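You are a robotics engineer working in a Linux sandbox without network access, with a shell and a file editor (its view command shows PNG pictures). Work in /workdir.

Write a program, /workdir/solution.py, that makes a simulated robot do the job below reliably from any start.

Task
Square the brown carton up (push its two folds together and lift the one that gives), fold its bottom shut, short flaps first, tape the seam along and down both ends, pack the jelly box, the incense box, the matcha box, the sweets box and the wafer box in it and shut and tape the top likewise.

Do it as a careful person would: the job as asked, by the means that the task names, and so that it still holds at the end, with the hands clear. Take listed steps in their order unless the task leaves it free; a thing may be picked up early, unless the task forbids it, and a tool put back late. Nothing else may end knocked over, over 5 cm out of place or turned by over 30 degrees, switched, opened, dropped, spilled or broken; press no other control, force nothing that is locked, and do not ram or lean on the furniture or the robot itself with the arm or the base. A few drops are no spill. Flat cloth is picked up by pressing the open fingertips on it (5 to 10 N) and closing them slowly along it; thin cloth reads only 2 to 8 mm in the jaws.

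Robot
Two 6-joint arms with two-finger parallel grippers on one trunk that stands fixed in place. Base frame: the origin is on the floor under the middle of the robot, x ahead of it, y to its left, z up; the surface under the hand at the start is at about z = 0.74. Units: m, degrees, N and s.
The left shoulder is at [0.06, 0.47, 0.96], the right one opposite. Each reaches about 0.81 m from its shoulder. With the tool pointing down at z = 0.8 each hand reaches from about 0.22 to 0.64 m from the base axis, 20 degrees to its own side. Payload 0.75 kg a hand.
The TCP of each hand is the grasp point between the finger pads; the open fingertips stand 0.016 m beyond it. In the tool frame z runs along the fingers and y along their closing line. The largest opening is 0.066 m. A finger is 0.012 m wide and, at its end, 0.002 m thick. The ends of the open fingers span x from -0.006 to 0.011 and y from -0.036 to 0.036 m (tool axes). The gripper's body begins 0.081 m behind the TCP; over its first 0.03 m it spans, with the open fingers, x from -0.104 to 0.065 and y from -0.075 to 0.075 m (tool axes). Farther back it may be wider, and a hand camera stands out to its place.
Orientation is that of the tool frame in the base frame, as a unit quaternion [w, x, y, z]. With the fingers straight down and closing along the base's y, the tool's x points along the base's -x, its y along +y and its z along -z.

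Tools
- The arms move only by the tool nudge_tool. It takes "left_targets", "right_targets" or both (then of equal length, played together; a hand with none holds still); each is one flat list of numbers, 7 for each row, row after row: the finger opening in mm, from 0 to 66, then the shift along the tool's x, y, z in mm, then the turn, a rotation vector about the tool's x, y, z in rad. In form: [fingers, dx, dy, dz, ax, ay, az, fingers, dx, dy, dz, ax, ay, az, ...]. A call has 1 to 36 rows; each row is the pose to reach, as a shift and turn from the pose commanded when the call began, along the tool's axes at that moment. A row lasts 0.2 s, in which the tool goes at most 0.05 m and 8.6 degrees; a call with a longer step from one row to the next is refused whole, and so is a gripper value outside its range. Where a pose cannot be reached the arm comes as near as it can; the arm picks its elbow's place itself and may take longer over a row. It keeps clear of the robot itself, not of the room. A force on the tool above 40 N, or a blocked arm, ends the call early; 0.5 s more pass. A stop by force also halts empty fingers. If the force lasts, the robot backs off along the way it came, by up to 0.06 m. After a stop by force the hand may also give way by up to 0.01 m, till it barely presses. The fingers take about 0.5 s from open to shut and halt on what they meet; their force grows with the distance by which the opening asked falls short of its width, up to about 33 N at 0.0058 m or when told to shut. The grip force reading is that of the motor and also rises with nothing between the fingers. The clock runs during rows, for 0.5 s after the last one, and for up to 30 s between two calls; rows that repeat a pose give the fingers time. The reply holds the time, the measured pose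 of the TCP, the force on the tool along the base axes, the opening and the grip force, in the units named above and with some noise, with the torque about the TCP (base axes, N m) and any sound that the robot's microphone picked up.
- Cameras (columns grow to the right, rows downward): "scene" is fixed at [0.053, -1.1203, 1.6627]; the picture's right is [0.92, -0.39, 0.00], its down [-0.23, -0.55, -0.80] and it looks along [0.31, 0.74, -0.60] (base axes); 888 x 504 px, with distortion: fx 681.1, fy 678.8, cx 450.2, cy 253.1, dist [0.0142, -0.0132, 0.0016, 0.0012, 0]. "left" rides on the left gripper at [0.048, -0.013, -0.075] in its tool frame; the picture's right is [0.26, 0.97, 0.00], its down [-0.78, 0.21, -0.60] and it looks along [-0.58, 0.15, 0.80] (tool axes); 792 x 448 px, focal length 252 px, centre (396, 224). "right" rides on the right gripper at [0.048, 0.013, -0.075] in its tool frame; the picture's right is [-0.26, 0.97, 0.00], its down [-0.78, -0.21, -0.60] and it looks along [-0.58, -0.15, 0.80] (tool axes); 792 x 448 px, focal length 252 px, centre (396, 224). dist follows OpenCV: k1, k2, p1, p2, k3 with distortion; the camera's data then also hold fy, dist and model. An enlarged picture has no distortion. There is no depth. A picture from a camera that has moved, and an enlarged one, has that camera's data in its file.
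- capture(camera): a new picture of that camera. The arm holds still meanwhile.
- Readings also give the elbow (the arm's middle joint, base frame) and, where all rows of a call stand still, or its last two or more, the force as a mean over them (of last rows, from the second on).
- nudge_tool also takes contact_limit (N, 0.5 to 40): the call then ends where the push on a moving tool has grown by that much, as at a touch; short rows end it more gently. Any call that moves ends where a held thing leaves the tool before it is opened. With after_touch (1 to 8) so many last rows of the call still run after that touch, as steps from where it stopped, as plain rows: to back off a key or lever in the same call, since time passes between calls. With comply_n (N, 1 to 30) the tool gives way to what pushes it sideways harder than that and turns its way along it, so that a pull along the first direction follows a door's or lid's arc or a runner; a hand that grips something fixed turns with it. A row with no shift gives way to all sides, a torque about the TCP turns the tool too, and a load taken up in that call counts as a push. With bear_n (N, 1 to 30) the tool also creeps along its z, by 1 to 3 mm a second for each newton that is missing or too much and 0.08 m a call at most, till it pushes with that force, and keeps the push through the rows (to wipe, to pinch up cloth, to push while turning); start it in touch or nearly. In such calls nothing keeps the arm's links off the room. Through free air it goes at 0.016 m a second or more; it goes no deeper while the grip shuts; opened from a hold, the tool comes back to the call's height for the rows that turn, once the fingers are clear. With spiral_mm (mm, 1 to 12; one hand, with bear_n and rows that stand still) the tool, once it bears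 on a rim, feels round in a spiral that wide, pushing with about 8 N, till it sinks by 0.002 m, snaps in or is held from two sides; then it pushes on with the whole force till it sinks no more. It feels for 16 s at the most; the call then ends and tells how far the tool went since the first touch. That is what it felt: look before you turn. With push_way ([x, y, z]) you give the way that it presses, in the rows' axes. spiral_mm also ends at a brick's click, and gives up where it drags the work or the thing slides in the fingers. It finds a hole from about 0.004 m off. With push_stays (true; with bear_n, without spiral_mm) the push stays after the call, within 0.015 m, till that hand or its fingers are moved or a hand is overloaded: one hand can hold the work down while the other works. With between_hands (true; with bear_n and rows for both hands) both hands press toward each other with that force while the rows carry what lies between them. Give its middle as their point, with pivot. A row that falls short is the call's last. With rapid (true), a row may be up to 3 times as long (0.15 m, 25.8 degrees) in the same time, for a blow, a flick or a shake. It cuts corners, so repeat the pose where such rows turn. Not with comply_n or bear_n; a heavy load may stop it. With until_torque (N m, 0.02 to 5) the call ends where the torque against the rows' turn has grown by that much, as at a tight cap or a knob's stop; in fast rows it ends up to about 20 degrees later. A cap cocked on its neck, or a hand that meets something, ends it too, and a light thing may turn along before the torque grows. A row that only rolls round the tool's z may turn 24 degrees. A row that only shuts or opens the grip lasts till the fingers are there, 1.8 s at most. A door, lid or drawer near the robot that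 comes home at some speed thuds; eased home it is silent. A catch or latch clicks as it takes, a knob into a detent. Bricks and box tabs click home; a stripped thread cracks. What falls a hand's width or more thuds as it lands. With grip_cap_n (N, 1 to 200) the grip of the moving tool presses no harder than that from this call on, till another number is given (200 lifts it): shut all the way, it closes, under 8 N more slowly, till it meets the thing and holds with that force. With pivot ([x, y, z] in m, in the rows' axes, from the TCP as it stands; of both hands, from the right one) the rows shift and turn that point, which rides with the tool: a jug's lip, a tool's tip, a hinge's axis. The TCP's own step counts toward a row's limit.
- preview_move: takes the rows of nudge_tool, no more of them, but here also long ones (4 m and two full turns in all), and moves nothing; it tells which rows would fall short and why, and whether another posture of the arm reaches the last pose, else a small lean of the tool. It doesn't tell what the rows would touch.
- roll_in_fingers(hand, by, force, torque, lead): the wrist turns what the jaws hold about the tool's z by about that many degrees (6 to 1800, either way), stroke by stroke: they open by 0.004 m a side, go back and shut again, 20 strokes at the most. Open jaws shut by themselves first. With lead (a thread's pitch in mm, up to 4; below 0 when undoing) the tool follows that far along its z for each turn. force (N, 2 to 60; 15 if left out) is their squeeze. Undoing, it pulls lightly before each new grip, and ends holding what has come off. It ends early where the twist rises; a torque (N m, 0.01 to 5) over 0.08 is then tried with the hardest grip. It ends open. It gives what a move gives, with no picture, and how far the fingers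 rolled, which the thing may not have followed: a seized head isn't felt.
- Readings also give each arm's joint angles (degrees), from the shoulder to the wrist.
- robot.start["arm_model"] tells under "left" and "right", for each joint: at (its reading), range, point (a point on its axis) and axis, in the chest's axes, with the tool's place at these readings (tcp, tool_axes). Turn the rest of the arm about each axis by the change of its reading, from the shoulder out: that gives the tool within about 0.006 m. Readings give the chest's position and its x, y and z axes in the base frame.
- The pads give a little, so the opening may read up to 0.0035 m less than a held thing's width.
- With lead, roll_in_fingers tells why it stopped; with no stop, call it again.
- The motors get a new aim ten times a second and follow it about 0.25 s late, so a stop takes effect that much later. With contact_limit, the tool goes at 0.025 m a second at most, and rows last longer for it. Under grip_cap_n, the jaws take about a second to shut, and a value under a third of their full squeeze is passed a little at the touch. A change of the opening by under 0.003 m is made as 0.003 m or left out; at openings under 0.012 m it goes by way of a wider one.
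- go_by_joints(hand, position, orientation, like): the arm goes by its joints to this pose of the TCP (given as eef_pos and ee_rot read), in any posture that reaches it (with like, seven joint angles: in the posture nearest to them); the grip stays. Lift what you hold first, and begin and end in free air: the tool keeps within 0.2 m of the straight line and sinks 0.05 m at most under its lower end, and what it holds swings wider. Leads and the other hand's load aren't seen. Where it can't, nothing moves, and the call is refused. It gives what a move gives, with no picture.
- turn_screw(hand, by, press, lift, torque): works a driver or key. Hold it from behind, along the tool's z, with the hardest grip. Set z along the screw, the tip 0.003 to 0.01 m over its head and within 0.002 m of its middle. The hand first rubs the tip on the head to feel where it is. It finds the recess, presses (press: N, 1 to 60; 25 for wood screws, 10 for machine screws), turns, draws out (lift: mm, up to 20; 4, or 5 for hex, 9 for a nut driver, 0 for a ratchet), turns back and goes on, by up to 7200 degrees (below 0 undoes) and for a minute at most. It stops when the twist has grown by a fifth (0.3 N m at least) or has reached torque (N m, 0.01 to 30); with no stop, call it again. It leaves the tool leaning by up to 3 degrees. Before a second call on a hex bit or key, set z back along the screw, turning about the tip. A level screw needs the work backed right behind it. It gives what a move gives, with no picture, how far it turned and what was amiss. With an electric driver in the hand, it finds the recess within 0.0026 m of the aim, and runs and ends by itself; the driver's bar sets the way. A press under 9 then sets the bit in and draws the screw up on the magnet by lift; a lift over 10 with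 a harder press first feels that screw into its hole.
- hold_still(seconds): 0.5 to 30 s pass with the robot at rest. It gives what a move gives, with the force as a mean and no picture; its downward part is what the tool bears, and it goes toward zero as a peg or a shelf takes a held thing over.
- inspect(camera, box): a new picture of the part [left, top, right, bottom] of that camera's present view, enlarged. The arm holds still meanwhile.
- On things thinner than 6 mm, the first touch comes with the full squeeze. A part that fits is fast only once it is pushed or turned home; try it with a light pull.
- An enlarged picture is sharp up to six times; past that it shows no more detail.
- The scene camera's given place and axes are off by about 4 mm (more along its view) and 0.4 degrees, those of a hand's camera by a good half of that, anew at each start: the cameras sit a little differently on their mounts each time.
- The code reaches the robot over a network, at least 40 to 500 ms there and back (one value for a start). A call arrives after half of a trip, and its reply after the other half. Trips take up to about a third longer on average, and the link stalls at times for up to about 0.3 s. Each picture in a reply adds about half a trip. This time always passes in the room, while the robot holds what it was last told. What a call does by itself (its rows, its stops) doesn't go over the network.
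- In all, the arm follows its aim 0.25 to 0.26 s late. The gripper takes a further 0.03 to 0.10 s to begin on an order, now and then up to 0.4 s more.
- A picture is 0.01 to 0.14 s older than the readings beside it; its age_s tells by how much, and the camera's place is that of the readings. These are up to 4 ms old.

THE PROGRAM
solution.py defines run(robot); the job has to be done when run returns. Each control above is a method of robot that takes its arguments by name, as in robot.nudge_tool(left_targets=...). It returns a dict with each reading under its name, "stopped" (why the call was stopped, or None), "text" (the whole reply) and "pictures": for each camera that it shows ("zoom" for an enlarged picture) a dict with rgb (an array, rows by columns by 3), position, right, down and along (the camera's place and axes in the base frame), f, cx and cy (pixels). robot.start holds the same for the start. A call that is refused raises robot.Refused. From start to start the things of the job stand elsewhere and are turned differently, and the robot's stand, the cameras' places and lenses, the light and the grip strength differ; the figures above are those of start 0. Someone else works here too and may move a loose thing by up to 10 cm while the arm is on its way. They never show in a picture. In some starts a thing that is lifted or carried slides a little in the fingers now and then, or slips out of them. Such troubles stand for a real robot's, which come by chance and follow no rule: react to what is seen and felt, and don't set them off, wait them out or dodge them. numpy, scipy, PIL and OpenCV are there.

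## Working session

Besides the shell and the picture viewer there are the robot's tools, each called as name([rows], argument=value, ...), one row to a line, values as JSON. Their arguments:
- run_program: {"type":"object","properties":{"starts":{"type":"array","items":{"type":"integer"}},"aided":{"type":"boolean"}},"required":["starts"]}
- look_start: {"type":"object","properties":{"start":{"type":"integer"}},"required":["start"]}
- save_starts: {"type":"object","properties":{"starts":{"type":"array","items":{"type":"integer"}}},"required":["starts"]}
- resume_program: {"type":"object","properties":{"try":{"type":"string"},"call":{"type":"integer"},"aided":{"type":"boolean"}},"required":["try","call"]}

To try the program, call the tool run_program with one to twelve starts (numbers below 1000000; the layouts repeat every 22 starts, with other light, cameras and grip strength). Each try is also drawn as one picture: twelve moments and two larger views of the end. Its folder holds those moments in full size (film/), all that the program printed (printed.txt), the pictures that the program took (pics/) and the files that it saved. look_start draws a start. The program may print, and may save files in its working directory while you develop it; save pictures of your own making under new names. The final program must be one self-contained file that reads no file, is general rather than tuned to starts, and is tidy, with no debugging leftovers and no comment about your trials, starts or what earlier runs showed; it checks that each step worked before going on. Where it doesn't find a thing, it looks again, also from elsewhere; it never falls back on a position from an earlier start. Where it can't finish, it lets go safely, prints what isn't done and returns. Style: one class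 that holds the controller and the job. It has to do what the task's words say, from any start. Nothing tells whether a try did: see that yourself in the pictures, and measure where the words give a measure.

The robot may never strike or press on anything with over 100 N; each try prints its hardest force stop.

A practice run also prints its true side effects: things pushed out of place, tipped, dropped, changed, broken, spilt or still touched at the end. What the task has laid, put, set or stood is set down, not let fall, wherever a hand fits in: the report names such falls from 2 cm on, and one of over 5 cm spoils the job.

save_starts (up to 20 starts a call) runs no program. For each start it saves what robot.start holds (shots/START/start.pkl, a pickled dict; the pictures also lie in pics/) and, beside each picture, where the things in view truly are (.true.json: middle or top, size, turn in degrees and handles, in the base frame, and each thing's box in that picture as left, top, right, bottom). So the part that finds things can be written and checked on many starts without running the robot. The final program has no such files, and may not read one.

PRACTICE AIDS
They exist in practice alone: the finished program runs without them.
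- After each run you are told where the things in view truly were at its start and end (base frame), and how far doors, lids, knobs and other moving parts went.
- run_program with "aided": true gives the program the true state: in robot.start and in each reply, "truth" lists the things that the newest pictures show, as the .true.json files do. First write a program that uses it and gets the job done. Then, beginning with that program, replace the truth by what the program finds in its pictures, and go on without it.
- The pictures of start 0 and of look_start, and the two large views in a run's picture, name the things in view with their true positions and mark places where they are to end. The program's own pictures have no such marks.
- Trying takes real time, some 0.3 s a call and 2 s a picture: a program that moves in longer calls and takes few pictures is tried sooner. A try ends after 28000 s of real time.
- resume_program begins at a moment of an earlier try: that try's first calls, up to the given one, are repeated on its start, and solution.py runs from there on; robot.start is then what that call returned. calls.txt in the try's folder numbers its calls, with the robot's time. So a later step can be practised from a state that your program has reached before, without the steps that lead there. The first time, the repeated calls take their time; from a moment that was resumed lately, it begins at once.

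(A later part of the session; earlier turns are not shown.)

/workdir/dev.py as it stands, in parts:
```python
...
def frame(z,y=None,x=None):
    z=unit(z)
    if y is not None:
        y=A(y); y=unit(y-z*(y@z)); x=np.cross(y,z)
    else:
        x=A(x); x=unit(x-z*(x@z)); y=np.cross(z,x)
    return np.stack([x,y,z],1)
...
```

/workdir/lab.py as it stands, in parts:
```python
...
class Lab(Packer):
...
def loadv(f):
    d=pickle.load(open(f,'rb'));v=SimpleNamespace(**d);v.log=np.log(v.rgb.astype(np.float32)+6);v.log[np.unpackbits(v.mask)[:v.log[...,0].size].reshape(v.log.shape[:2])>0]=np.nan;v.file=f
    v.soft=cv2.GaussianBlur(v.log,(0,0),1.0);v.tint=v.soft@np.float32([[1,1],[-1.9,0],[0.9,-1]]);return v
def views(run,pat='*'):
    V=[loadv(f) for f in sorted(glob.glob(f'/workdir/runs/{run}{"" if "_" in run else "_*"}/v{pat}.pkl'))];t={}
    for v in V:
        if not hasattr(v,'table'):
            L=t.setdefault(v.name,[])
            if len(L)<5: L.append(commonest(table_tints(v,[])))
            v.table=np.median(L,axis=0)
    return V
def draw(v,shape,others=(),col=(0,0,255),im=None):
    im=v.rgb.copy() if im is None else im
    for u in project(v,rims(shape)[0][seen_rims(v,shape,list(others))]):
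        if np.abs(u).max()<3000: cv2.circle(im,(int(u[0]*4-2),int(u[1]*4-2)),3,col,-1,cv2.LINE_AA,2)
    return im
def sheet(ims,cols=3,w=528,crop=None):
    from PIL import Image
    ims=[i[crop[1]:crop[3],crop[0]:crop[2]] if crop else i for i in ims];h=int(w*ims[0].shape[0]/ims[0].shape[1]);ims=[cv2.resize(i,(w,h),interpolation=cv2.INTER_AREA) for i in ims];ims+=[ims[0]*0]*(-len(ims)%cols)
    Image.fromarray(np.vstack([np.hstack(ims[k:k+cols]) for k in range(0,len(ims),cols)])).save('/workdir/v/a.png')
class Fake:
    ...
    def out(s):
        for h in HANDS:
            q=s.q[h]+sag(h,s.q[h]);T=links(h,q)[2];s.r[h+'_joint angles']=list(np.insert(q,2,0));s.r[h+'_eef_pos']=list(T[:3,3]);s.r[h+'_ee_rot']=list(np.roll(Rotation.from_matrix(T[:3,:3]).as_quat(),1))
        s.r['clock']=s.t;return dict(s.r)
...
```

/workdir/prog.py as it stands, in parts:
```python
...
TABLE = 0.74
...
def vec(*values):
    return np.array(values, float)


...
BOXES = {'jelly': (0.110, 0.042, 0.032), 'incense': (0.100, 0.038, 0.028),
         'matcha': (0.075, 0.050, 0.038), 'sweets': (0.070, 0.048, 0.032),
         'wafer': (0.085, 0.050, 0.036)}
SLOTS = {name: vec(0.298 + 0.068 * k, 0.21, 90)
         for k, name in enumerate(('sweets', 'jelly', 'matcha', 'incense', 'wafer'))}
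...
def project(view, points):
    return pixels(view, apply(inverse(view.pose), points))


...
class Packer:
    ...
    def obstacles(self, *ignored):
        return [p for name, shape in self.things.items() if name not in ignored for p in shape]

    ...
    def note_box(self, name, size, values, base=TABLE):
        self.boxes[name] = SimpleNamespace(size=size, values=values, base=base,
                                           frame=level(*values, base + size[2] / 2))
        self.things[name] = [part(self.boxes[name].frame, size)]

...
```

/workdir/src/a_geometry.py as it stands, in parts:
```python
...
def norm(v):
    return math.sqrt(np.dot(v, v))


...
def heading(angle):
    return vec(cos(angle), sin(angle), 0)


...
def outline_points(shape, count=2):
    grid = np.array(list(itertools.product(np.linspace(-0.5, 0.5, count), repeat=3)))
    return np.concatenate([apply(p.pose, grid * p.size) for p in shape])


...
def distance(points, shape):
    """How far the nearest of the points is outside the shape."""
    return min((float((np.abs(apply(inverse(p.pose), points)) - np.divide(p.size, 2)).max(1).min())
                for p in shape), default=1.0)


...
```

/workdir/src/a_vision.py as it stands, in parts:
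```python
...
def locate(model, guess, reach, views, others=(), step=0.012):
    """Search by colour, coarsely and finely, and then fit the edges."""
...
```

```bash
cd /workdir && cat lab.py && ls runs/110_start20 | head -30; cat src/z_job.py; cat src/i_pack.py
```

```text
"dev harness: logs calls, pictures and truth around prog.Packer"
import sys,pickle,time,glob,traceback
sys.path.insert(0,'/workdir')
from prog import *
import prog
np.set_printoptions(precision=4,suppress=True,linewidth=170)
fm=lambda v,n=0:'None' if v is None else ','.join(f'{x:.{n}f}' for x in np.ravel(v))
class Lab(Packer):
    quiet=False
    def __init__(s,robot,state=None):
        if state:
            r,t=state.split(':');s.__dict__.update(pickle.load(open(glob.glob(f'/workdir/runs/{r}{"" if "_" in r else "_*"}/st_{t}.pkl')[0],'rb')));s.robot=robot;s.sounds=[]
            s.__dict__.setdefault('seen',True)
            if 'gun' not in vars(s): s.gun,s.gun_out,s.gun_home=s.gun_home,s.gun_place is not None,s.gun_place
        else:
            s.n=0;s.T={};s.now={};s.k=0;s.note(robot.start);super().__init__(robot)
    def note(s,r):
        if 'truth' in r: s.now={t['name'].replace('brown carton ',''):t for t in r['truth']};s.T.update(s.now)
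        for l in r['text'].split('\n'):
            if any(k in l.lower() for k in('sound','heard','stop','short')) and not l.startswith('stops so') and not(s.quiet and set(l.replace(',','').split()[1:])=={'rip'}): print(f'   !{s.n}',l[:170])
    def call(s,control,**a):
        s.n+=1
        try: r=super().call(control,**a)
        except RuntimeError:
            if 'like' in a: print('   refused',s.n,a['hand'],fm(s.read_joints(a['hand'])),'->',fm(np.delete(a['like'],2)),'at',fm(s.reply[a['hand']+'_eef_pos'],3),'->',fm(a['position'],3))
            raise
        s.note(r)
        if 'out of reach' in r['text'] or r.get('stopped'): print('     q',*[fm(s.read_joints(h))+' F'+fm(r[h+'_ft_force']) for h in HANDS if h+'_targets' in a])
        return r
    def picture(s,camera):
        v=super().picture(camera);d={k:x for k,x in vars(v).items() if k in('name','given','pose','rgb','focal','centre','dist','joints','table')}
        d['mask']=np.packbits(np.isnan(v.log[...,0]));d['truth']=dict(s.T);d['now']=list(s.now);d['call']=s.n;d['tag']=getattr(s,'tag','')
        pickle.dump(d,open(f'v{s.n:04d}_{camera}.pkl','wb'));return v
    def save(s,name):
        pickle.dump({k:v for k,v in vars(s).items() if k!='robot'},open(f'st_{name}.pkl','wb'));print(f'[{name} call {s.n} t={s.reply["clock"]:.0f}]')
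def loadv(f):
    d=pickle.load(open(f,'rb'));v=SimpleNamespace(**d);v.log=np.log(v.rgb.astype(np.float32)+6);v.log[np.unpackbits(v.mask)[:v.log[...,0].size].reshape(v.log.shape[:2])>0]=np.nan;v.file=f
    v.soft=cv2.GaussianBlur(v.log,(0,0),1.0);v.tint=v.soft@np.float32([[1,1],[-1.9,0],[0.9,-1]]);return v
def views(run,pat='*'):
    V=[loadv(f) for f in sorted(glob.glob(f'/workdir/runs/{run}{"" if "_" in run else "_*"}/v{pat}.pkl'))];t={}
    for v in V:
        if not hasattr(v,'table'):
            L=t.setdefault(v.name,[])
            if len(L)<5: L.append(commonest(table_tints(v,[])))
            v.table=np.median(L,axis=0)
    return V
def draw(v,shape,others=(),col=(0,0,255),im=None):
    im=v.rgb.copy() if im is None else im
    for u in project(v,rims(shape)[0][seen_rims(v,shape,list(others))]):
        if np.abs(u).max()<3000: cv2.circle(im,(int(u[0]*4-2),int(u[1]*4-2)),3,col,-1,cv2.LINE_AA,2)
    return im
def sheet(ims,cols=3,w=528,crop=None):
    from PIL import Image
    ims=[i[crop[1]:crop[3],crop[0]:crop[2]] if crop else i for i in ims];h=int(w*ims[0].shape[0]/ims[0].shape[1]);ims=[cv2.resize(i,(w,h),interpolation=cv2.INTER_AREA) for i in ims];ims+=[ims[0]*0]*(-len(ims)%cols)
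    Image.fromarray(np.vstack([np.hstack(ims[k:k+cols]) for k in range(0,len(ims),cols)])).save('/workdir/v/a.png')
class Fake:
    "kinematic stand-in for the robot"
    class Refused(Exception): pass
    def __init__(s,k):
        s.start=pickle.load(open(f'/workdir/shots/{k}/start.pkl','rb'));s.r={k:v for k,v in s.start.items() if k!='pictures'};s.r['text']='';s.t=0
        s.q={h:np.delete(vec(*s.r[h+'_joint angles']),2) for h in HANDS};s.mount={h:inverse(links(h,s.q[h])[2])@camera_frame(s.start['pictures'][h]) for h in HANDS}
    def out(s):
        for h in HANDS:
            q=s.q[h]+sag(h,s.q[h]);T=links(h,q)[2];s.r[h+'_joint angles']=list(np.insert(q,2,0));s.r[h+'_eef_pos']=list(T[:3,3]);s.r[h+'_ee_rot']=list(np.roll(Rotation.from_matrix(T[:3,:3]).as_quat(),1))
        s.r['clock']=s.t;return dict(s.r)
    def go_by_joints(s,hand,position,orientation,like): q=np.delete(vec(*like),2);s.t+=1+np.abs(q-s.q[hand]).max()/45;s.q[hand]=q;return s.out()
    def hold_still(s,seconds): s.t+=seconds;return s.out()
    def nudge_tool(s,**a):
        for h in HANDS:
            if h+'_targets' in a:
                T=links(h,s.q[h])[2];rows=np.reshape(a[h+'_targets'],(-1,7))
                for r in rows: s.q[h]=min(solve(h,T@pose(r[1:4]/1000,spin(np.degrees(r[4:])))),key=lambda q:np.abs(q-s.q[h]).max())
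                s.r[h+'_opening']=r[0]/1000
        s.t+=0.2*len(rows)+0.8;return s.out()
    def capture(s,camera):
        p=dict(s.start['pictures'][camera])
        if camera in HANDS: T=links(camera,s.q[camera]+sag(camera,s.q[camera]))[2]@s.mount[camera];p.update(position=T[:3,3],right=T[:3,0],down=T[:3,1],along=T[:3,2])
        return dict(pictures={camera:p},text='')
def cal(k):
    V=views(f'065_start{k}');s=Packer(Fake(k));E,flat=pickle.load(open(f'runs/065_start{k}/cal.pkl','rb'))
    for h in HANDS: s.arms[h].errors=E[h] if isinstance(E,dict) else E[HANDS.index(h)]
    for v in V[1:]: v.pose=s.true_camera(v.name,v.joints,v.given)
    return s,V,flat
def cparts(w,fl={}):
    TH=BOARD;e=vec(cos(w),0,sin(w));c0=vec(-.11,0,TH/2);c1=vec(.11,0,TH/2);c2=c1+.15*e;c3=c0+.15*e;out={}
    for n,a,b,hh in(('front',c0,c1,.0505),('right',c1,c2,.0465),('back',c2,c3,.0505),('left',c3,c0,.0465)):
        t=unit(b-a);inn=np.cross(t,Y);m=(a+b)/2-inn*TH/2;out[n+' wall' if n!='front' else 'brown carton']=m
        for e_,sg in(('top',1),('bottom',-1)):
            k=f'{n} {e_} flap';f=fl.get(k,0);out[k]=m+vec(0,sg*hh,0)+.0382*(vec(0,sg,0)*cos(f)+inn*sin(f))
    return out
def ctrue(N,w0=90):
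    "true carton from truth: root, axes, corner, middle"
    w=next((t['now'] if n!='back wall' else 180-t['now'] for n,t in N.items() if n.endswith('wall')),w0)
    P=cparts(w,{n:t['now'] for n,t in N.items() if 'flap' in n});ks=[k for k in P if k in N]
    if len(ks)<3: return None
    A=np.array([P[k] for k in ks]);B=np.array([N[k]['centre'] for k in ks]);R=Rotation.align_vectors(B-B.mean(0),A-A.mean(0))[0].as_matrix();c=B.mean(0)-R@A.mean(0)
    return c,R,w,c+R@vec(.075*cos(w),0,.075*sin(w)+BOARD/2)
def ctext(N):
    r=ctrue(N)
    if r is None: return 'unseen'
    c,R,w,m=r;up=int(np.abs(R[2]).argmax())
    return (f'root {fm(c[:2]*1000)}' if up==2 else f'mid {fm(m*1000)}')+f' yaw {bearing(R[:,0]):.1f} {"-+"[int(R[2,up]>0)]}{"uvn"[up]} tilt {np.degrees(np.arccos(abs(R[2,up]))):.0f} w {w:.0f} '+' '.join(f"{''.join(x[0] for x in n.split()[:2])}={t['now']:.0f}" for n,t in sorted(N.items()) if 'flap' in n and abs(t['now'])>2.5)
def traced(cls,names):
    "print a line after each of these methods"
    for name,show in names.items():
        def wrapm(f,name,show):
            def g(s,*a,**k):
                try: r=f(s,*a,**k)
                except RuntimeError as e: print(f'#{s.n} {name} RAISED {e}');raise
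                x=show(s,r,*a)
                if x is not None: print(f'#{s.n} {name} {x}')
                return r
            return g
        setattr(cls,name,wrapm(getattr(cls,name),name,show))
def boxerr(s,n):
    t=s.T.get(n+' box');b=s.boxes[n]
    return f"{fm((b.values[:2]-t['centre'][:2])*1000)},{wrap(b.values[2]-t['yaw'],180):.0f}"+(f" tilt{t['tilt']}" if t['tilt'] else '') if t else '?'
def gtext(g): z=g[:3,2];return f'{np.degrees(np.arctan2(z[0],-z[2])):.0f}/{np.degrees(np.arcsin(z[1])):.0f}'
traced(Lab,{'shift_box':lambda s,r,n,h,g,p:f'{n} {h[0]} {gtext(g)} off {fm((s.boxes[n].values-p)[:2]*1000)},{wrap((s.boxes[n].values-p)[2],180):.0f} err {boxerr(s,n)}',
 'rake_box':lambda s,r,n,h,w,o:f'{n} {h[0]} pull {fm((w[3]-w[2])[:2,3]*1000)} now {fm(s.boxes[n].values*(1000,1000,1))} err {boxerr(s,n)}',
 'find_boxes':lambda s,r,*N:' '.join(f'{n[0]}:{boxerr(s,n)}' for n in N),
 'see_lying':lambda s,r,*a:f'{fm(s.lying*(1000,1000,1,1))} | {ctext(s.now)}','calibrate':lambda s,r,*a:f'{fm(s.lying*(1000,1000,1,1),1)} | {ctext(s.now)}'})

def strue(N,old):
    "truth as standing values"
    r=ctrue(N,old[3])
    if r is None: return None
    c,R,w,m=r
    if abs(R[2,1])<.9: return None
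    end='top' if R[2,1]>0 else 'bottom';yaw=bearing(R[:,0]);v=vec(m[0],m[1],yaw,w if end=='bottom' else 180-w,*[np.nan]*4)
    if wrap(yaw+65)**2>8100: v[2]=wrap(yaw+180)
    for n,t in N.items():
        if n.endswith(end+' flap'):
            P=cparts(w);o=R@(P[n.split()[0]+' wall' if not n.startswith('front') else 'brown carton']-vec(.075*cos(w),0,.075*sin(w)));v[4+int(round((bearing(o)-v[2]+90)/90))%4]=t['now']
    return v
def _see(s,f=Lab.see_standing):
    s.tag=dict(height=s.height,before=s.standing.copy(),others=s.obstacles('carton'));f(s);s.tag='';t=strue(s.now,s.standing)
    if t is None: print(f'#{s.n} see',fm(s.standing*SC),'|',ctext(s.now));return
    t=np.where(np.isnan(t),s.standing,t);print(f'#{s.n} true',fm(t*SC),'err',fm((s.standing-t)*SC),f'score {SCORES[-1]:.0f}','taped'*s.taped,'' if abs(ctrue(s.now)[1][2,1])>.997 else ctext(s.now))
    if getattr(s,'cheat',0): s.note_standing(s.height,t-s.bias)
SC=vec(1000,1000,1,1,1,1,1,1);Lab.see_standing=_see;Lab.bias=0
def why(s,h,way):
    "postures along a way, both branches, ignoring slack"
    P=filled(way)
    for q in s.postures(h,way[0]):
        o=[]
        for T in P:
            S=s.postures(h,T)
            if not S: o.append('OUT '+fm(T[:3,3]*1000));break
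            q1=min(S,key=lambda x:np.abs(x-q).max());j=np.abs(q1-q).max();q=q1
            if any(T is W or np.allclose(T,W,atol=1e-6) for W in way): o.append(f'{slack(h,q):.0f}'+(f'({fm(q)})' if slack(h,q)<3 or abs(q[4])<5 else ''))
            if j>70: o.append('JUMP')
        print(h,*o)

def gtrue(s):
    "true gun in the right hand: H (mm), theta, a"
    g=s.now.get('red tape gun')
    if not g: return 'gun unseen'
    B=inverse(s.tool('right'));H=apply(B,vec(*g['handles'][0]));v=apply(B,vec(*g['centre']))-H
    return f"H {fm(H*1000)} th {np.degrees(np.arctan2(v[0],v[2])):.1f} a {np.degrees(np.arcsin(abs(v[1])/norm(v)))-10:.1f} o {s.read_opening('right')*1000:.1f}"
def btrue(s,n):
    t=s.now.get(n+' box')
    return f"{n} {fm(apply(inverse(s.carton),vec(*t['centre']))*1000)} yaw {wrap(t['yaw']-s.standing[2]-90,180):.0f} tilt {t['tilt']}" if t else n+' unseen'
traced(Lab,{'see_held_gun':lambda s,r,*a:gtrue(s)+f' est {fm(s.gun_in_hand[:3,3]*1000)} {bearing(s.gun_in_hand[[2,0],0]):.1f}','has_tail':lambda s,r,h:f'{h} {r}','find_gun':lambda s,r:gerr(s),'put_gun_back':lambda s,r,*a:gerr(s),'tip_gun_over':lambda s,r,*a:f'{r} '+gerr(s),'slide_gun':lambda s,r,g:gerr(s),'see_packed':lambda s,r,N:'; '.join(btrue(s,k)+(' e'+boxerr(s,k))*(k in N) for k in BOXES if s.boxes[k].base>TABLE and(k==N[0] or N==['sweets']))+' | '+ctext(s.now)[:32],
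 'wedge_short_flaps':lambda s,r,*a:ctext(s.now)})
Lab.quiet=True
traced(Lab,{'roll_tape':lambda s,r,n:n+' '+''.join(x[0] for x in r)})

SCORES=[];_ms=prog.match_standing
def _m(*a):
    r=_ms(*a);SCORES.append(r[0])
    if r[0]<=90: print('   low score',round(r[0]))
    return r
prog.match_standing=_m
def gerr(s):
    g=s.T.get('red tape gun');return f"at {fm(s.gun[:2,3]*1000)},{bearing(s.gun[:,0]):.0f} true {fm(vec(*g['handles'][0])*1000)},{g['yaw']} tilt {g['tilt']}"
NAMES="cal found parked stand shut taped over packed shut2 done".split()
def _stages(s,f=Lab.stages):
    def saving(step,name):
        def g(): step();s.save(name)
        return g
    S=[(t,saving(step,n)) for (t,step),n in zip(f(s),NAMES)];return S[s.first:s.last]
Lab.stages=_stages
def main(robot,state=None,last=None,cls=Lab,first=None,**flags):
    "run the job with the log in a file"
    out=sys.stdout;sys.stdout=open('log.txt','w',buffering=1);t0=time.process_time()
    try:
        s=cls(robot,state);s.__dict__.update(flags)
        s.first=NAMES.index(first) if first else NAMES.index(state.split(':')[1])+1 if state else 0;s.last=NAMES.index(last)+1 if last else None
        s.work()
    except Exception: traceback.print_exc(file=sys.stdout)
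    finally: sys.stdout.close();sys.stdout=out
    L=open('log.txt').read().strip().split('\n');print(L[-1][:150],'| troubles',sum(l.startswith('Trouble') for l in L),f'cpu {time.process_time()-t0:.0f}')

class Step(Lab):
    "splits moves into short calls and prints the truth after each"
    on=0;chunk=3
    def tipc(s,h):
        F=level(*s.lying[:3]) if s.carton is None else s.carton
        return f"{h[0]} tip {fm(apply(inverse(F)@s.tool(h),.016*Z)*1000)} lag {fm((s.aim(h)-s.tool(h))[:3,3]@F[:3,:3]*1000)} o{s.read_opening(h)*1000:.0f}"
    def send(s,begin,rows,options):
        if not s.on: return super().send(begin,rows,options)
        n=super().send(begin,rows[:s.chunk],options);F=level(*s.lying[:3]) if s.carton is None else s.carton
        print(f' {s.n}',*[f"{h[0]} tip {fm(apply(inverse(F)@s.tool(h),.016*Z)*1000)} F {fm(vec(*s.reply[h+'_ft_force'])@F[:3,:3])} o{s.read_opening(h)*1000:.0f}" for h in HANDS],'|',ctext(s.now));return n
def pick(robot,*states):
    "the saved state that this resumed try begins at"
    def off(st):
        r,t=st.split(':');R=pickle.load(open(glob.glob(f'/workdir/runs/{r}{"" if "_" in r else "_*"}/st_{t}.pkl')[0],'rb'))['reply']
        return sum(np.abs(vec(*R[h+'_joint angles'])-robot.start[h+'_joint angles']).sum() for h in HANDS)
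    return min(states,key=off)
def adopt(s,robot):
    "take over the arms' state at a resumed call that has no saved state"
    s.reply=robot.start;s.note(robot.start)
    for h in HANDS: s.lose_track(h);s.arms[h].opening=s.read_opening(h)
calls.txt
film
film.png
log.txt
pics
printed.txt
solution.py
st_cal.pkl
st_found.pkl
v0005_scene.pkl
v0008_left.pkl
v0010_left.pkl
v0012_left.pkl
v0015_left.pkl
v0017_left.pkl
v0019_left.pkl
v0021_left.pkl
v0023_left.pkl
v0026_left.pkl
v0030_right.pkl
v0032_right.pkl
v0034_right.pkl
v0036_right.pkl
v0039_right.pkl
v0041_right.pkl
v0043_right.pkl
v0045_right.pkl
v0047_right.pkl
v0049_right.pkl
v0051_right.pkl

    # ------------------------------------------------------------ the job

    def stages(self):
        return [('finding the carton', self.survey),
                ('finding the boxes and the tape gun', self.find_things),
                ('setting the boxes aside', self.park_boxes),
                ('squaring the carton up', self.set_up_carton),
                ('folding the bottom shut', self.shut_end),
                ('taping the bottom', self.tape_end),
                ('turning the carton over', self.turn_over),
                ('packing the boxes', self.pack),
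                ('folding the top shut', self.shut_end),
                ('taping the top', self.tape_end)]

    def clear_away(self):
        """Put the gun back, and take the empty hands away from the table."""
        with contextlib.suppress(RuntimeError, TimeoutError):
            self.stow_gun()
        for hand in HANDS:
            with contextlib.suppress(RuntimeError):
                if self.arms[hand].load:
                    self.let_go(hand)
                self.go_home(hand)

    def work(self):
        """Go through the stages, each at most three times, and tell what is left undone."""
        stages, failures = self.stages(), 0
        while stages and failures < 3:
            try:
                stages[0][1]()
                stages, failures = stages[1:], 0
            except RuntimeError as trouble:
                self.recover(trouble)
                failures += 1
            except TimeoutError as trouble:
                self.recover(trouble)
                break
        self.clear_away()
        if stages:
            print('Not done:', ', '.join(title for title, _ in stages))
        else:
            print('The carton is packed and taped.')


def run(robot):
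    Packer(robot).work()

    # ------------------------------------------------------------ turning over and packing

    @staticmethod
    def at_end(hand, tilt, press):
        """Open fingers against the hand's own end wall, around a point on the carton's axis."""
        out = SIDE[hand] * X
        rotation = leaning(-out, -tilt)
        return tips_at(out * (0.1145 - press) - 0.003 * rotation[:, 0], rotation, 0.016)

    def turning_way(self, hand, place, press=0.006):
        """A hand's way when the carton is lifted by its ends and rolled over about its length."""
        def at(height, turned, tilt, depth=press):
            return level(*place, height) @ pose((0, 0, 0), spin(turned * X)) @ self.at_end(hand, tilt, depth)
        first, last = at(0.832, 0, 79, -0.02), at(0.829, -180, 98, -0.02)
        return [shifted(first, 0.1 * Z), first, at(0.832, 0, 79), at(0.872, 0, 85),
                *(at(0.955, turned, 90) for turned in np.linspace(0, -180, 7)),
                at(0.869, -180, 98), at(0.829, -180, 98), last, shifted(last, 0.14 * Z)]

    def squeeze(self):
        """By how much, together, the carton's ends keep the hands from where they aim."""
        return sum((self.tool(hand) - self.aim(hand))[:3, 3] @ self.carton[:3, 0] * SIDE[hand]
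                   for hand in HANDS)

    def roll_carton(self):
        """Roll the carton from its open flaps onto its taped bottom, under an even squeeze."""
        places = [vec(x, y, -90) for y in (-0.13, -0.15, -0.17) for x in (0.37, 0.39)]
        self.bring_carton(next((place for place in places if all(
            self.is_open(hand, self.turning_way(hand, place), WIDE, ['carton']) for hand in HANDS)),
            places[-1]))
        place, press = self.standing[:3], 0.005
        ways = {hand: self.turning_way(hand, place) for hand in HANDS}
        self.enter(ways, WIDE)
        self.stretch(ways, 1, 2)
        for first, last in ((2, 3), (2, 3), (2, 3), (3, 4), (4, 5), (5, 7), (7, 9), (9, 11), (11, 13)):
            ways = {hand: self.turning_way(hand, place, press) for hand in HANDS}
            self.stretch(ways, first, last, speed=0.05, turn=35)
            press += 0.4 * (0.013 - self.squeeze())
            if press > 0.02:
                raise RuntimeError('the carton is not between the hands')
        self.note_standing(UPRIGHT, vec(*place, 90, 0, 0, 0, 0))
        self.stretch(ways, 13, 14, speed=0.04)
        self.stretch(ways, 14)

    def turn_over(self):
        self.persist('turn the carton over', self.roll_carton, lambda: self.height == UPRIGHT)

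    def splay_long_flaps(self):
        """Bend both long flaps outward at once, to make room for a hand between them."""
        ways = {}
        for hand, name in zip(HANDS, ('far', 'near')):
            rotation = leaning(-SIDE[hand] * X, -35)
            arc = [self.at_flap(name, angle, rotation, 0.055, -0.008, -SIDE[hand] * 0.01)
                   for angle in (18, 0, -25, -50, -75, -40, -10)]
            ways[hand] = [shifted(arc[0], 0.06 * Z), *arc,
                          shifted(arc[-1], 0.08 * Z + 0.06 * SIDE[hand] * self.carton[:3, 0])]
        self.enter(ways, 0)
        self.stretch(ways, 1, 6, speed=0.05)
        self.wait(3)
        self.expect(near=-30, far=-30)
        self.stretch(ways, 6, speed=0.08)

    def over_floor(self, along, above):
        """The left hand upright in the carton, its tips so far along it and above its floor."""
        return self.carton @ tips_at(vec(along, -0.008, above - SHORT_HINGE + 0.0015), leaning(-Y, 0))

    def in_carton(self, name):
        """How far along and across the carton a box lies, and how far it is from lying across."""
        box = self.boxes[name]
        return (*apply(inverse(self.carton), box.frame[:3, 3])[:2],
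                wrap(box.values[2] - self.standing[2] - 90, 180))

    def is_inside(self, name):
        return name in self.things and self.boxes[name].base > TABLE

    def is_packed(self, name):
        (along, _, askew), (goal, lift) = self.in_carton(name), PACKING[name]
        return (abs(self.boxes[name].base - FLOOR - lift) < 0.007 and name in self.things
                and abs(along - goal) < (0.008 if abs(goal) > 0.05 else 0.012) and abs(askew) < 15)

    def can_push(self, name):
        (along, _, askew), goal = self.in_carton(name), PACKING[name][0]
        return self.is_inside(name) and abs(goal) > 0.05 and along * np.sign(goal) > 0.01 and abs(askew) < 30

    def see_packed(self, names):
        """Look into the carton from above for these boxes, and on the table for the lost ones."""
        hover = self.over_floor(-0.002, 0.195) @ pose((0, 0, 0), about_z(15))
        self.enter({'left': [hover, self.over_floor(0, 0.02)]}, WIDE)
        views = [trace_lines(self.picture('left'))]
        found = search(functools.partial(standing_carton, UPRIGHT), self.standing, (0.1, 0.1, 12),
                       (0.008, 0.008, 4), views, self.obstacles('carton'), line_scores)[1]
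        if not self.is_at(found[:3], 0.012):
            raise RuntimeError('the carton has moved')
        for name in names:
            box = self.boxes[name]
            if self.is_inside(name) and not self.spot_box(name, views, box.values, (0.036, 0.06, 30),
                                                          box.base, [box.size]):
                del self.things[name]
            if name not in self.things:
                any(self.spot_box(name, views, self.standing[:3], (0.06, 0.1, 90), FLOOR + lift)
                    for lift in (0, 0.033))
        lost = [name for name in BOXES if name not in self.things]
        if lost:
            self.find_boxes(*lost)

    def pack_box(self, name):
        """Lay a box across the carton, as near to its place as the hand gets."""
        size, (along, lift) = self.boxes[name].size, PACKING[name]
        grips = [shifted(grip, (size[2] / 2 - 0.014) * Z) for grip in self.box_grips()[:2]]
        for self.cramped, grip in itertools.product((False, True), grips):
            if self.can_hold('left', name, self.boxes[name].values, grip):
                break
        else:
            self.fetch_box(name)
            return
        if not self.take_box('left', name, grip):
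            return
        self.shift('left', 0.06 * Z, speed=0.1)
        along, rest = np.clip(along, -0.028, 0.028), lift + size[2] - 0.014
        way = [self.over_floor(-0.02, 0.212), self.over_floor(min(along, 0.005), 0.11),
               self.over_floor(along, rest + 0.045), self.over_floor(along, rest + 0.004)]
        self.enter({'left': way})
        self.check_hold('left', name)
        self.move('left', *way[1:3], speed=0.08)
        self.move('left', way[3], speed=0.04, hold=1)
        self.arms['left'].load = []
        self.note_box(name, size, vec(*way[3][:2, 3], self.standing[2] + 90), FLOOR + lift)
        self.grip('left', min(size[1] + 0.007, WIDE), grip_cap_n=200)
        self.move('left', way[2], speed=0.06)
        self.move('left', *way[1::-1])

    def steadying_way(self):
        """The right hand's way to the corner of a long flap, by which it holds the carton still."""
        ways = []
        for name, steep, side in itertools.product(('far', 'near'), (45, 60, 30), (1, -1)):
            out, angle = Y if name == 'far' else -Y, self.flap(name)
            up = Z * cos(angle) - out * sin(angle)
            rotation = axes(-X * cos(steep) - up * sin(steep), side * up)
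            pinch = self.at_flap(name, angle, rotation, 0.05, BOARD / 2, 0.08)
            ways.append([pinch @ pose(-0.07 * Z), pinch])
        return self.best_way('right', ways, 0.04)

    def push_box(self, name):
        """Push a packed box along the floor to its place, at the last by opening the fingers."""
        (along, across, _), goal, size = self.in_carton(name), PACKING[name][0], self.boxes[name].size
        side, rest = np.sign(goal - along), PACKING[name][1] + 0.022
        behind = np.clip(along - side * (size[1] / 2 + 0.018), -0.026, 0.026)
        face = goal - side * (size[1] / 2 + 0.006)
        reach = np.clip(face, -0.023, 0.023)
        steadying = self.steadying_way()
        self.enter({'right': steadying}, 0.04)
        self.move('right', steadying[1], speed=0.06)
        self.pinch_card('right')
        self.arms['left'].opening = 0
        self.move('left', self.over_floor(min(behind, 0.005), 0.11), self.over_floor(behind, rest + 0.045))
        self.move('left', self.over_floor(behind, rest), speed=0.06)
        self.move('left', self.over_floor(reach, rest), speed=0.04)
        for opening in np.linspace(0, min(2 * abs(face - reach), WIDE), 5)[1:]:
            self.grip('left', opening)
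        self.move('left', self.over_floor(reach - side * 0.004, rest + 0.045), speed=0.06)
        self.move('left', self.over_floor(0, 0.11), self.over_floor(-0.02, 0.212))
        self.grip('right', 0.03)
        self.move('right', steadying[0])
        self.note_box(name, size, self.boxes[name].values + (goal - along) * self.carton[:3, 0],
                      self.boxes[name].base)

    def open_top(self):
        self.bring_carton(BENCH[UPRIGHT])
        self.persist('splay the long flaps', self.splay_long_flaps,
                     lambda: max(self.flap('near'), self.flap('far')) < -20)

    @contextlib.contextmanager
    def with_contents(self):
        """While the carton is looked at and moved, the boxes that are in it go along."""
        inside = {name: inverse(self.carton) @ self.boxes[name].frame
                  for name in BOXES if self.is_inside(name)}
        for name in inside:
            del self.things[name]
        try:
            yield
        finally:
            for name, frame in inside.items():
                frame, box = self.carton @ frame, self.boxes[name]
                self.note_box(name, box.size, vec(*frame[:2, 3], bearing(frame[:, 0])), box.base)

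    def fetch_box(self, name):
        """Put a box back into its row, with the carton out of the way if need be."""
        if not self.is_inside(name) and not self.plan_direct(name):
            with self.with_contents():
                self.bring_carton(SIDING, 0.03)
        self.park_boxes()
        with self.with_contents():
            self.open_top()

    def pack(self):
        """Pack the boxes, four side by side and one on top, clear of the flaps' way."""
        self.open_top()
        names, retouches, lost = list(PACKING), 0, False
        for _ in range(30):
            try:
                if lost:
                    with self.with_contents():
                        self.see_standing()
                        self.open_top()
                elif self.can_push(names[0]):
                    self.push_box(names[0])
                else:
                    self.pack_box(names[0])
                self.see_packed(names)
                lost, retouches = False, retouches + self.is_inside(names[0])
            except RuntimeError as trouble:
                self.recover(trouble)
                lost = True
            while not lost and (self.is_packed(names[0]) or self.is_inside(names[0]) and retouches > 3):
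                names, retouches = names[1:], 0
                if not names:
                    self.things = {name: shape for name, shape in self.things.items() if name not in BOXES}
                    return
        raise TimeoutError('not all of the boxes are in the carton')
```

```bash
cd /workdir && cat > /tmp/a.py <<'E'
from lab import *
V=views('110_start20')
print([(v.call,v.name) for v in V][18:40])
ims=[]
for v in V:
    if v.call in (59,61,77,80,83,86):
        ims.append(v.rgb)
s=Lab(None,'110_start20:found')
for n,b in s.boxes.items(): print(n,b.size,b.values, s.T[n+' box']['centre'], s.T[n+' box']['yaw'])
print(SLOTS)
print(s.lying)
print(BOXES)
sheet(ims,3,528)
E
python - < /tmp/a.py; sed -n 58,95p runs/110_start20/calls.txt | cut -c1-150
```

```text
[(47, 'right'), (49, 'right'), (51, 'right'), (53, 'right'), (55, 'right'), (57, 'right'), (61, 'scene'), (64, 'left'), (66, 'left'), (74, 'left'), (76, 'left'), (80, 'left'), (82, 'left'), (86, 'left'), (88, 'left'), (92, 'left'), (94, 'left'), (96, 'left'), (104, 'left'), (106, 'left'), (108, 'left'), (111, 'left')]
jelly (0.11, 0.042, 0.032) [ 0.5117  0.096  73.2475] [0.516, 0.104, 0.756] -107.0
incense (0.1, 0.038, 0.028) [ 0.2909 -0.0775 33.5912] [0.291, -0.075, 0.754] -147.0
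matcha (0.075, 0.05, 0.038) [ 0.5615  0.2382 84.8232] [0.566, 0.245, 0.759] -94.0
sweets (0.07, 0.048, 0.032) [ 0.4255  0.0144 80.2845] [0.428, 0.02, 0.756] 81.0
wafer (0.085, 0.05, 0.036) [ 0.3644  0.1129 -5.7466] [0.366, 0.119, 0.758] 175.0
{'sweets': array([ 0.298,  0.21 , 90.   ]), 'jelly': array([ 0.366,  0.21 , 90.   ]), 'matcha': array([ 0.434,  0.21 , 90.   ]), 'incense': array([ 0.502,  0.21 , 90.   ]), 'wafer': array([ 0.57,  0.21, 90.  ])}
[  0.4553  -0.2231 -79.2713   2.    ]
{'jelly': (0.11, 0.042, 0.032), 'incense': (0.1, 0.038, 0.028), 'matcha': (0.075, 0.05, 0.038), 'sweets': (0.07, 0.048, 0.032), 'wafer': (0.085, 0.05, 0.036)}
58 206.6 s nudge_tool
59 210.2 s nudge_tool
60 213.7 s nudge_tool
61 214.2 s capture
62 224.8 s nudge_tool
63 231.9 s nudge_tool
64 232.4 s capture
65 234.4 s nudge_tool
66 234.8 s capture
67 236.9 s nudge_tool
68 239.5 s nudge_tool
69 241.2 s nudge_tool
70 244.6 s nudge_tool
71 246.7 s nudge_tool
72 249.3 s nudge_tool
73 250.9 s nudge_tool
74 251.3 s capture
75 257.4 s nudge_tool
76 257.8 s capture
77 266.4 s nudge_tool
78 269.1 s nudge_tool
79 274.0 s nudge_tool
80 274.4 s capture
81 278.9 s nudge_tool
82 279.2 s capture
83 287.8 s nudge_tool
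84 290.5 s nudge_tool
85 295.7 s nudge_tool
86 296.1 s capture
87 300.4 s nudge_tool
88 300.8 s capture
89 309.3 s nudge_tool
90 312.0 s nudge_tool
91 316.4 s nudge_tool
92 316.8 s capture
93 322.7 s nudge_tool
94 323.1 s capture
95 325.2 s nudge_tool
```

View /workdir/v/a.png

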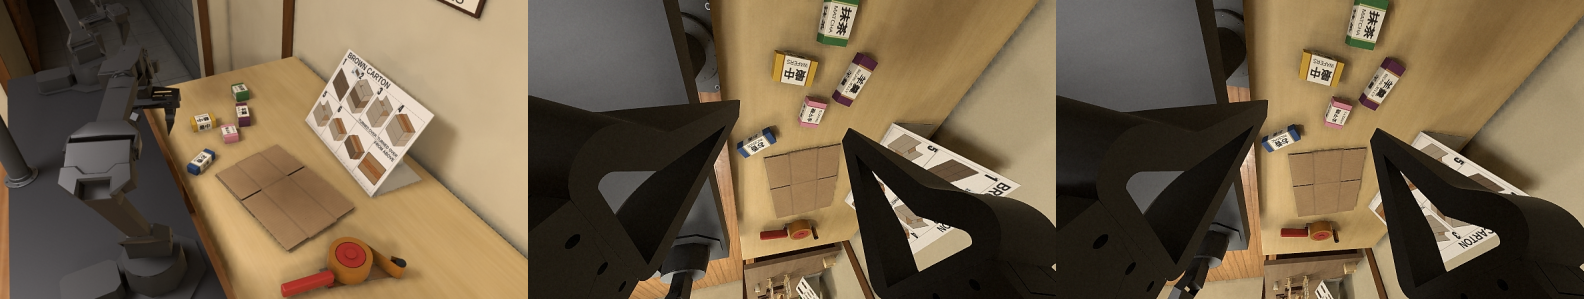

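```bash
cd /workdir && cat > /tmp/a.py <<'E'
from lab import *
V={v.call:v for v in views('110_start20','00[78]*')+views('110_start20','01[01]*')}
s=Lab(None,'110_start20:found')
ims=[]
for c,name in ((76,'wafer'),(82,'wafer'),(108,'matcha'),(106,'matcha')):
    v=V[c]
    for n in BOXES:
        t=v.truth[n+' box'];s.note_box(n,s.boxes[n].size,vec(*t['centre'][:2],t['yaw']))
    b=s.boxes[name];model=functools.partial(lying_box,name,b.size,base=TABLE)
    f=locate(model,b.values,(0.036,0.036,30),[v],s.obstacles(name,'room'))
    print(c,name,f.values,b.values,f.score,f.share,f.tried)
    ims.append(draw(v,model(f.values),s.obstacles(name,'room')))
sheet(ims,2,792)
E
python - < /tmp/a.py; grep -n "def locate" -A48 src/a_vision.py; grep -n "def lying_box" -A14 src/*.py
```

```text
76 wafer [  0.3632   0.1188 174.5014] [  0.366   0.119 175.   ] 0.2686567795792483 0.575 40
82 wafer [  0.3634   0.1187 174.4015] [  0.366   0.119 175.   ] 0.27986011801636934 0.65 40
108 matcha [  0.433    0.2089 -90.0576] [  0.435   0.21  -90.   ] 0.6737183432070888 0.38235294117647056 34
106 matcha [  0.4329   0.2087 -89.4619] [  0.435   0.21  -90.   ] 0.68061998701834 0.6764705882352942 34
267:def locate(model, guess, reach, views, others=(), step=0.012):
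268-    """Search by colour, coarsely and finely, and then fit the edges."""
269-    turn = math.degrees(step / norm(vec(*envelope(np.eye(4), model(0 * guess)).size[:2]))) * 2
270-    _, guess = search(model, guess, reach, (step, step, turn), views, others)
271-    score, guess = search(model, guess, (step, step, turn), (0.003, 0.003, turn / 4), views, others)
272-    found = fit(model, guess, (0.004, 0.004, 4), views, others, (0.005, 0.003, 0.002))
273-    found.score = score
274-    return found
275-
276-
277-def match_lying(expected, reach, corners, views, others):
278-    """The lying carton, which is within reach of the expected one and has about one of these
279-    corner angles."""
280-    options = []
281-    for corner in corners:
282-        _, guess = search(lying_carton, vec(*expected[:3], corner), reach, (0.012, 0.012, 5), views, others)
283-        options.append(search(lying_carton, guess, (0.012, 0.012, 5), (0.004, 0.004, 1.6), views, others))
284-    score, guess = max(options, key=lambda option: option[0])
285-    if guess[3] > FLAT:
286-        views = [trace_lines(view) for view in views]
287-        options = []
288-        for corner in np.arange(max(guess[3] - 15, 5), guess[3] + 16, 2):
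289-            slide = heading(guess[2]) * WIDTH * (cos(guess[3]) - cos(corner)) / 2
290-            options.append(search(lying_carton, vec(*guess[:3] + slide, corner), (0.016, 0.016, 3),
291-                                  (0.002, 0.002, 1.5), views, others, line_scores))
292-        guess = max(options, key=lambda option: option[0])[1]
293-        found = fit(lying_carton, guess, (0.003, 0.003, 1.5, 2), views, others, (0.004, 0.003, 0.002))
294-    else:
295-        found = fit(lying_carton, guess, (0.008, 0.008, 3, 0.01), views, others,
296-                    (0.012, 0.008, 0.005, 0.003, 0.002))
297-    found.score = score
298-    return found
299-
300-
301-def tape_contrasts(views, carton, points):
302-    """For each view, how much warmer the carton is at these points than on both sides of them."""
303-    warmths = [[sample(view.tint, project(view, apply(carton, points + aside * Y)))[:, 1]
304-                for aside in (0, -0.05, 0.05)] for view in views]
305-    return np.array([middle - np.fmax(near, far) for middle, near, far in warmths])
306-
307-
308-def has_tape(views, carton):
309-    """Whether the views show tape all along the seam."""
310-    seam = np.array([(along, across, LONG_HINGE + 0.005) for along in np.linspace(-0.095, 0.095, 12)
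311-                     for across in (-0.005, 0.005)])
312-    contrasts = tape_contrasts(views, carton, seam)
313-    seen = contrasts[np.isfinite(contrasts)]
314-    return len(seen) >= len(seam) and np.mean(seen > 0.3) > 0.85
315-
src/a_geometry.py:351:def lying_box(name, size, values, base=TABLE):
src/a_geometry.py-352-    return placed(level(*values, base + size[2] / 2), box_shape(name, size))
src/a_geometry.py-353-
src/a_geometry.py-354-
src/a_geometry.py-355-# The tape gun around the middle of its handle: x toward its nose, y toward its roll.
src/a_geometry.py-356-GUN_HEIGHT = 0.029
src/a_geometry.py-357-GUN_TURNING_PLACE = vec(0.44, -0.58, TABLE + GUN_HEIGHT)
src/a_geometry.py-358-ROLLER = vec(0.235, -0.034, 0)
src/a_geometry.py-359-GUN = [part(pose((0.001, 0, 0)), (0.122, 0.02, 0.029), 'red'),
src/a_geometry.py-360-       part(pose((0.1296, 0.026, 0)), (0.107, 0.107, 0.05), 'tape', True),
src/a_geometry.py-361-       part(pose((0.1296, 0.026, 0)), (0.071, 0.071, 0.051), 'red', True)]
src/a_geometry.py-362-GUN_GRIP = pose((0.035, 0, -0.004), axes(X * cos(44) - Z * sin(44), Z))
src/a_geometry.py-363-GUN_IN_HAND = vec(-0.016, 0, -0.032, 37.5)
src/a_geometry.py-364-GUN_NOSE = [part(pose((0.2, -0.025, 0)), (0.095, 0.045, 0.056))]
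src/a_geometry.py-365-
```

View /workdir/v/a.png

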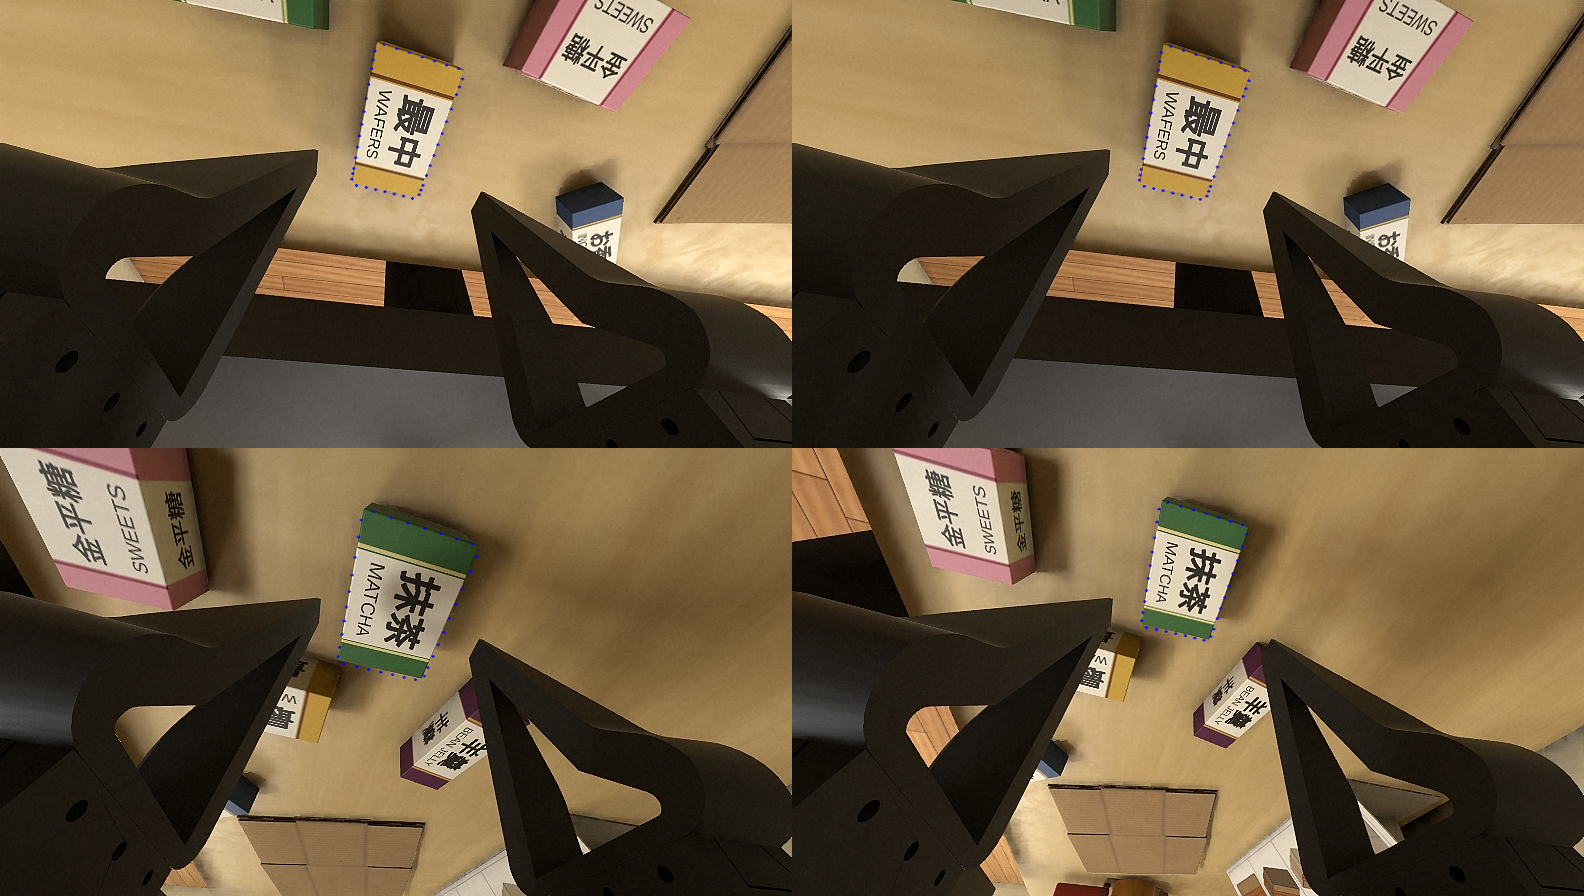

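```bash
cd /workdir && cat > /tmp/a.py <<'E'
from lab import *
import os
rng=np.random.default_rng(1);out=[]
t0=time.time()
for run in sorted(glob.glob('runs/110_*')+glob.glob('runs/102_*')):
    r=os.path.basename(run)
    try: s=Lab(None,r+':found')
    except Exception as e: continue
    n0=s.n
    try: n1=Lab(None,r+':parked').n
    except Exception: n1=n0+130
    F=[f for f in sorted(glob.glob(run+'/v*_[lr]*.pkl')) if n0<int(os.path.basename(f)[1:5])<=n1]
    for f in F[::2][:9]:
        v=loadv(f)
        for n in BOXES:
            t=v.truth[n+' box'];s.note_box(n,BOXES[n],vec(*t['centre'][:2],t['yaw']))
        name=min(BOXES,key=lambda n:norm(project(v,s.boxes[n].frame[None,:3,3])[0]-(400,130)))
        if name+' box' not in v.now or v.truth[name+' box']['tilt']>5: continue
        b=s.boxes[name];model=functools.partial(lying_box,name,b.size,base=TABLE);others=s.obstacles(name,'room')
        g=locate(model,b.values,(0.036,0.036,30),[v],others)
        out.append((r,v.call,name,1,g.score,g.share,g.tried,norm((g.values-b.values)[:2])))
        guess=b.values+heading(rng.uniform(0,360))*rng.uniform(0.05,0.1)+Z*rng.normal(0,20)
        g=locate(model,guess,(0.036,0.036,30),[v],others)
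        apart = distance(outline_points(model(g.values), 3), others) > -0.008
        if apart: out.append((r,v.call,name,0,g.score,g.share,g.tried,norm((g.values-b.values)[:2])))
    if time.time()-t0>500: break
pickle.dump(out,open('/tmp/spot.pkl','wb'))
A=np.array([o[4:] for o in out]);good=(A[:,3]<0.007)&(A[:,2]>25);bad=(A[:,3]>0.012)&(A[:,2]>25)
print(good.sum(),bad.sum(),((A[:,3]>=.007)&(A[:,3]<=.012)).sum())
print('worst good');[print(out[k][:3],A[k].round(3)) for k in sorted(np.where(good)[0],key=lambda k:A[k,0]+A[k,1])[:10]]
print('best bad');[print(out[k][:4],A[k].round(3)) for k in sorted(np.where(bad)[0],key=lambda k:-A[k,0]-A[k,1])[:16]]
E
python - < /tmp/a.py
```

```text
154 91 30
worst good
('110_start19', 99, 'jelly') [ 0.321  0.439 82.     0.005]
('110_start19', 85, 'jelly') [ 0.36   0.427 82.     0.006]
('110_start10', 89, 'sweets') [ 0.291  0.655 58.     0.004]
('110_start19', 80, 'jelly') [ 0.321  0.643 42.     0.006]
('102_start1', 121, 'matcha') [ 0.438  0.545 88.     0.002]
('110_start19', 89, 'jelly') [ 0.326  0.69  42.     0.006]
('110_start15', 77, 'matcha') [ 0.525  0.5   34.     0.005]
('102_start7', 129, 'matcha') [ 0.263  0.765 34.     0.004]
('102_start12', 77, 'wafer') [ 0.362  0.7   40.     0.001]
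('110_start19', 66, 'incense') [ 0.389  0.674 92.     0.004]
best bad
('102_start13', 96, 'wafer', 1) [ 0.653  0.974 76.     0.013]
('110_start19', 89, 'jelly', 0) [-0.011  0.844 32.     0.019]
('102_start11', 68, 'sweets', 0) [ 0.264  0.357 28.     0.032]
('102_start8', 118, 'wafer', 0) [ 0.253  0.341 82.     0.022]
('102_start0', 77, 'sweets', 0) [ 0.285  0.286 28.     0.033]
('102_start7', 73, 'sweets', 0) [ 0.281  0.281 32.     0.038]
('110_start14', 63, 'jelly', 0) [-0.099  0.643 28.     0.038]
('102_start13', 119, 'wafer', 0) [ 0.136  0.404 47.     0.077]
('102_start9', 70, 'sweets', 0) [ 0.063  0.466 58.     0.071]
('102_start13', 103, 'wafer', 0) [ 0.119  0.396 48.     0.069]
('102_start8', 73, 'jelly', 0) [ 0.165  0.333 42.     0.018]
('110_start19', 103, 'sweets', 0) [ 0.255  0.233 30.     0.024]
('102_start2', 85, 'sweets', 0) [ 0.269  0.206 34.     0.031]
('110_start16', 74, 'jelly', 0) [ 0.268  0.19  42.     0.022]
('102_start12', 101, 'matcha', 0) [ 0.245  0.206 34.     0.036]
('110_start11', 111, 'matcha', 0) [ 0.183  0.264 53.     0.024]
```

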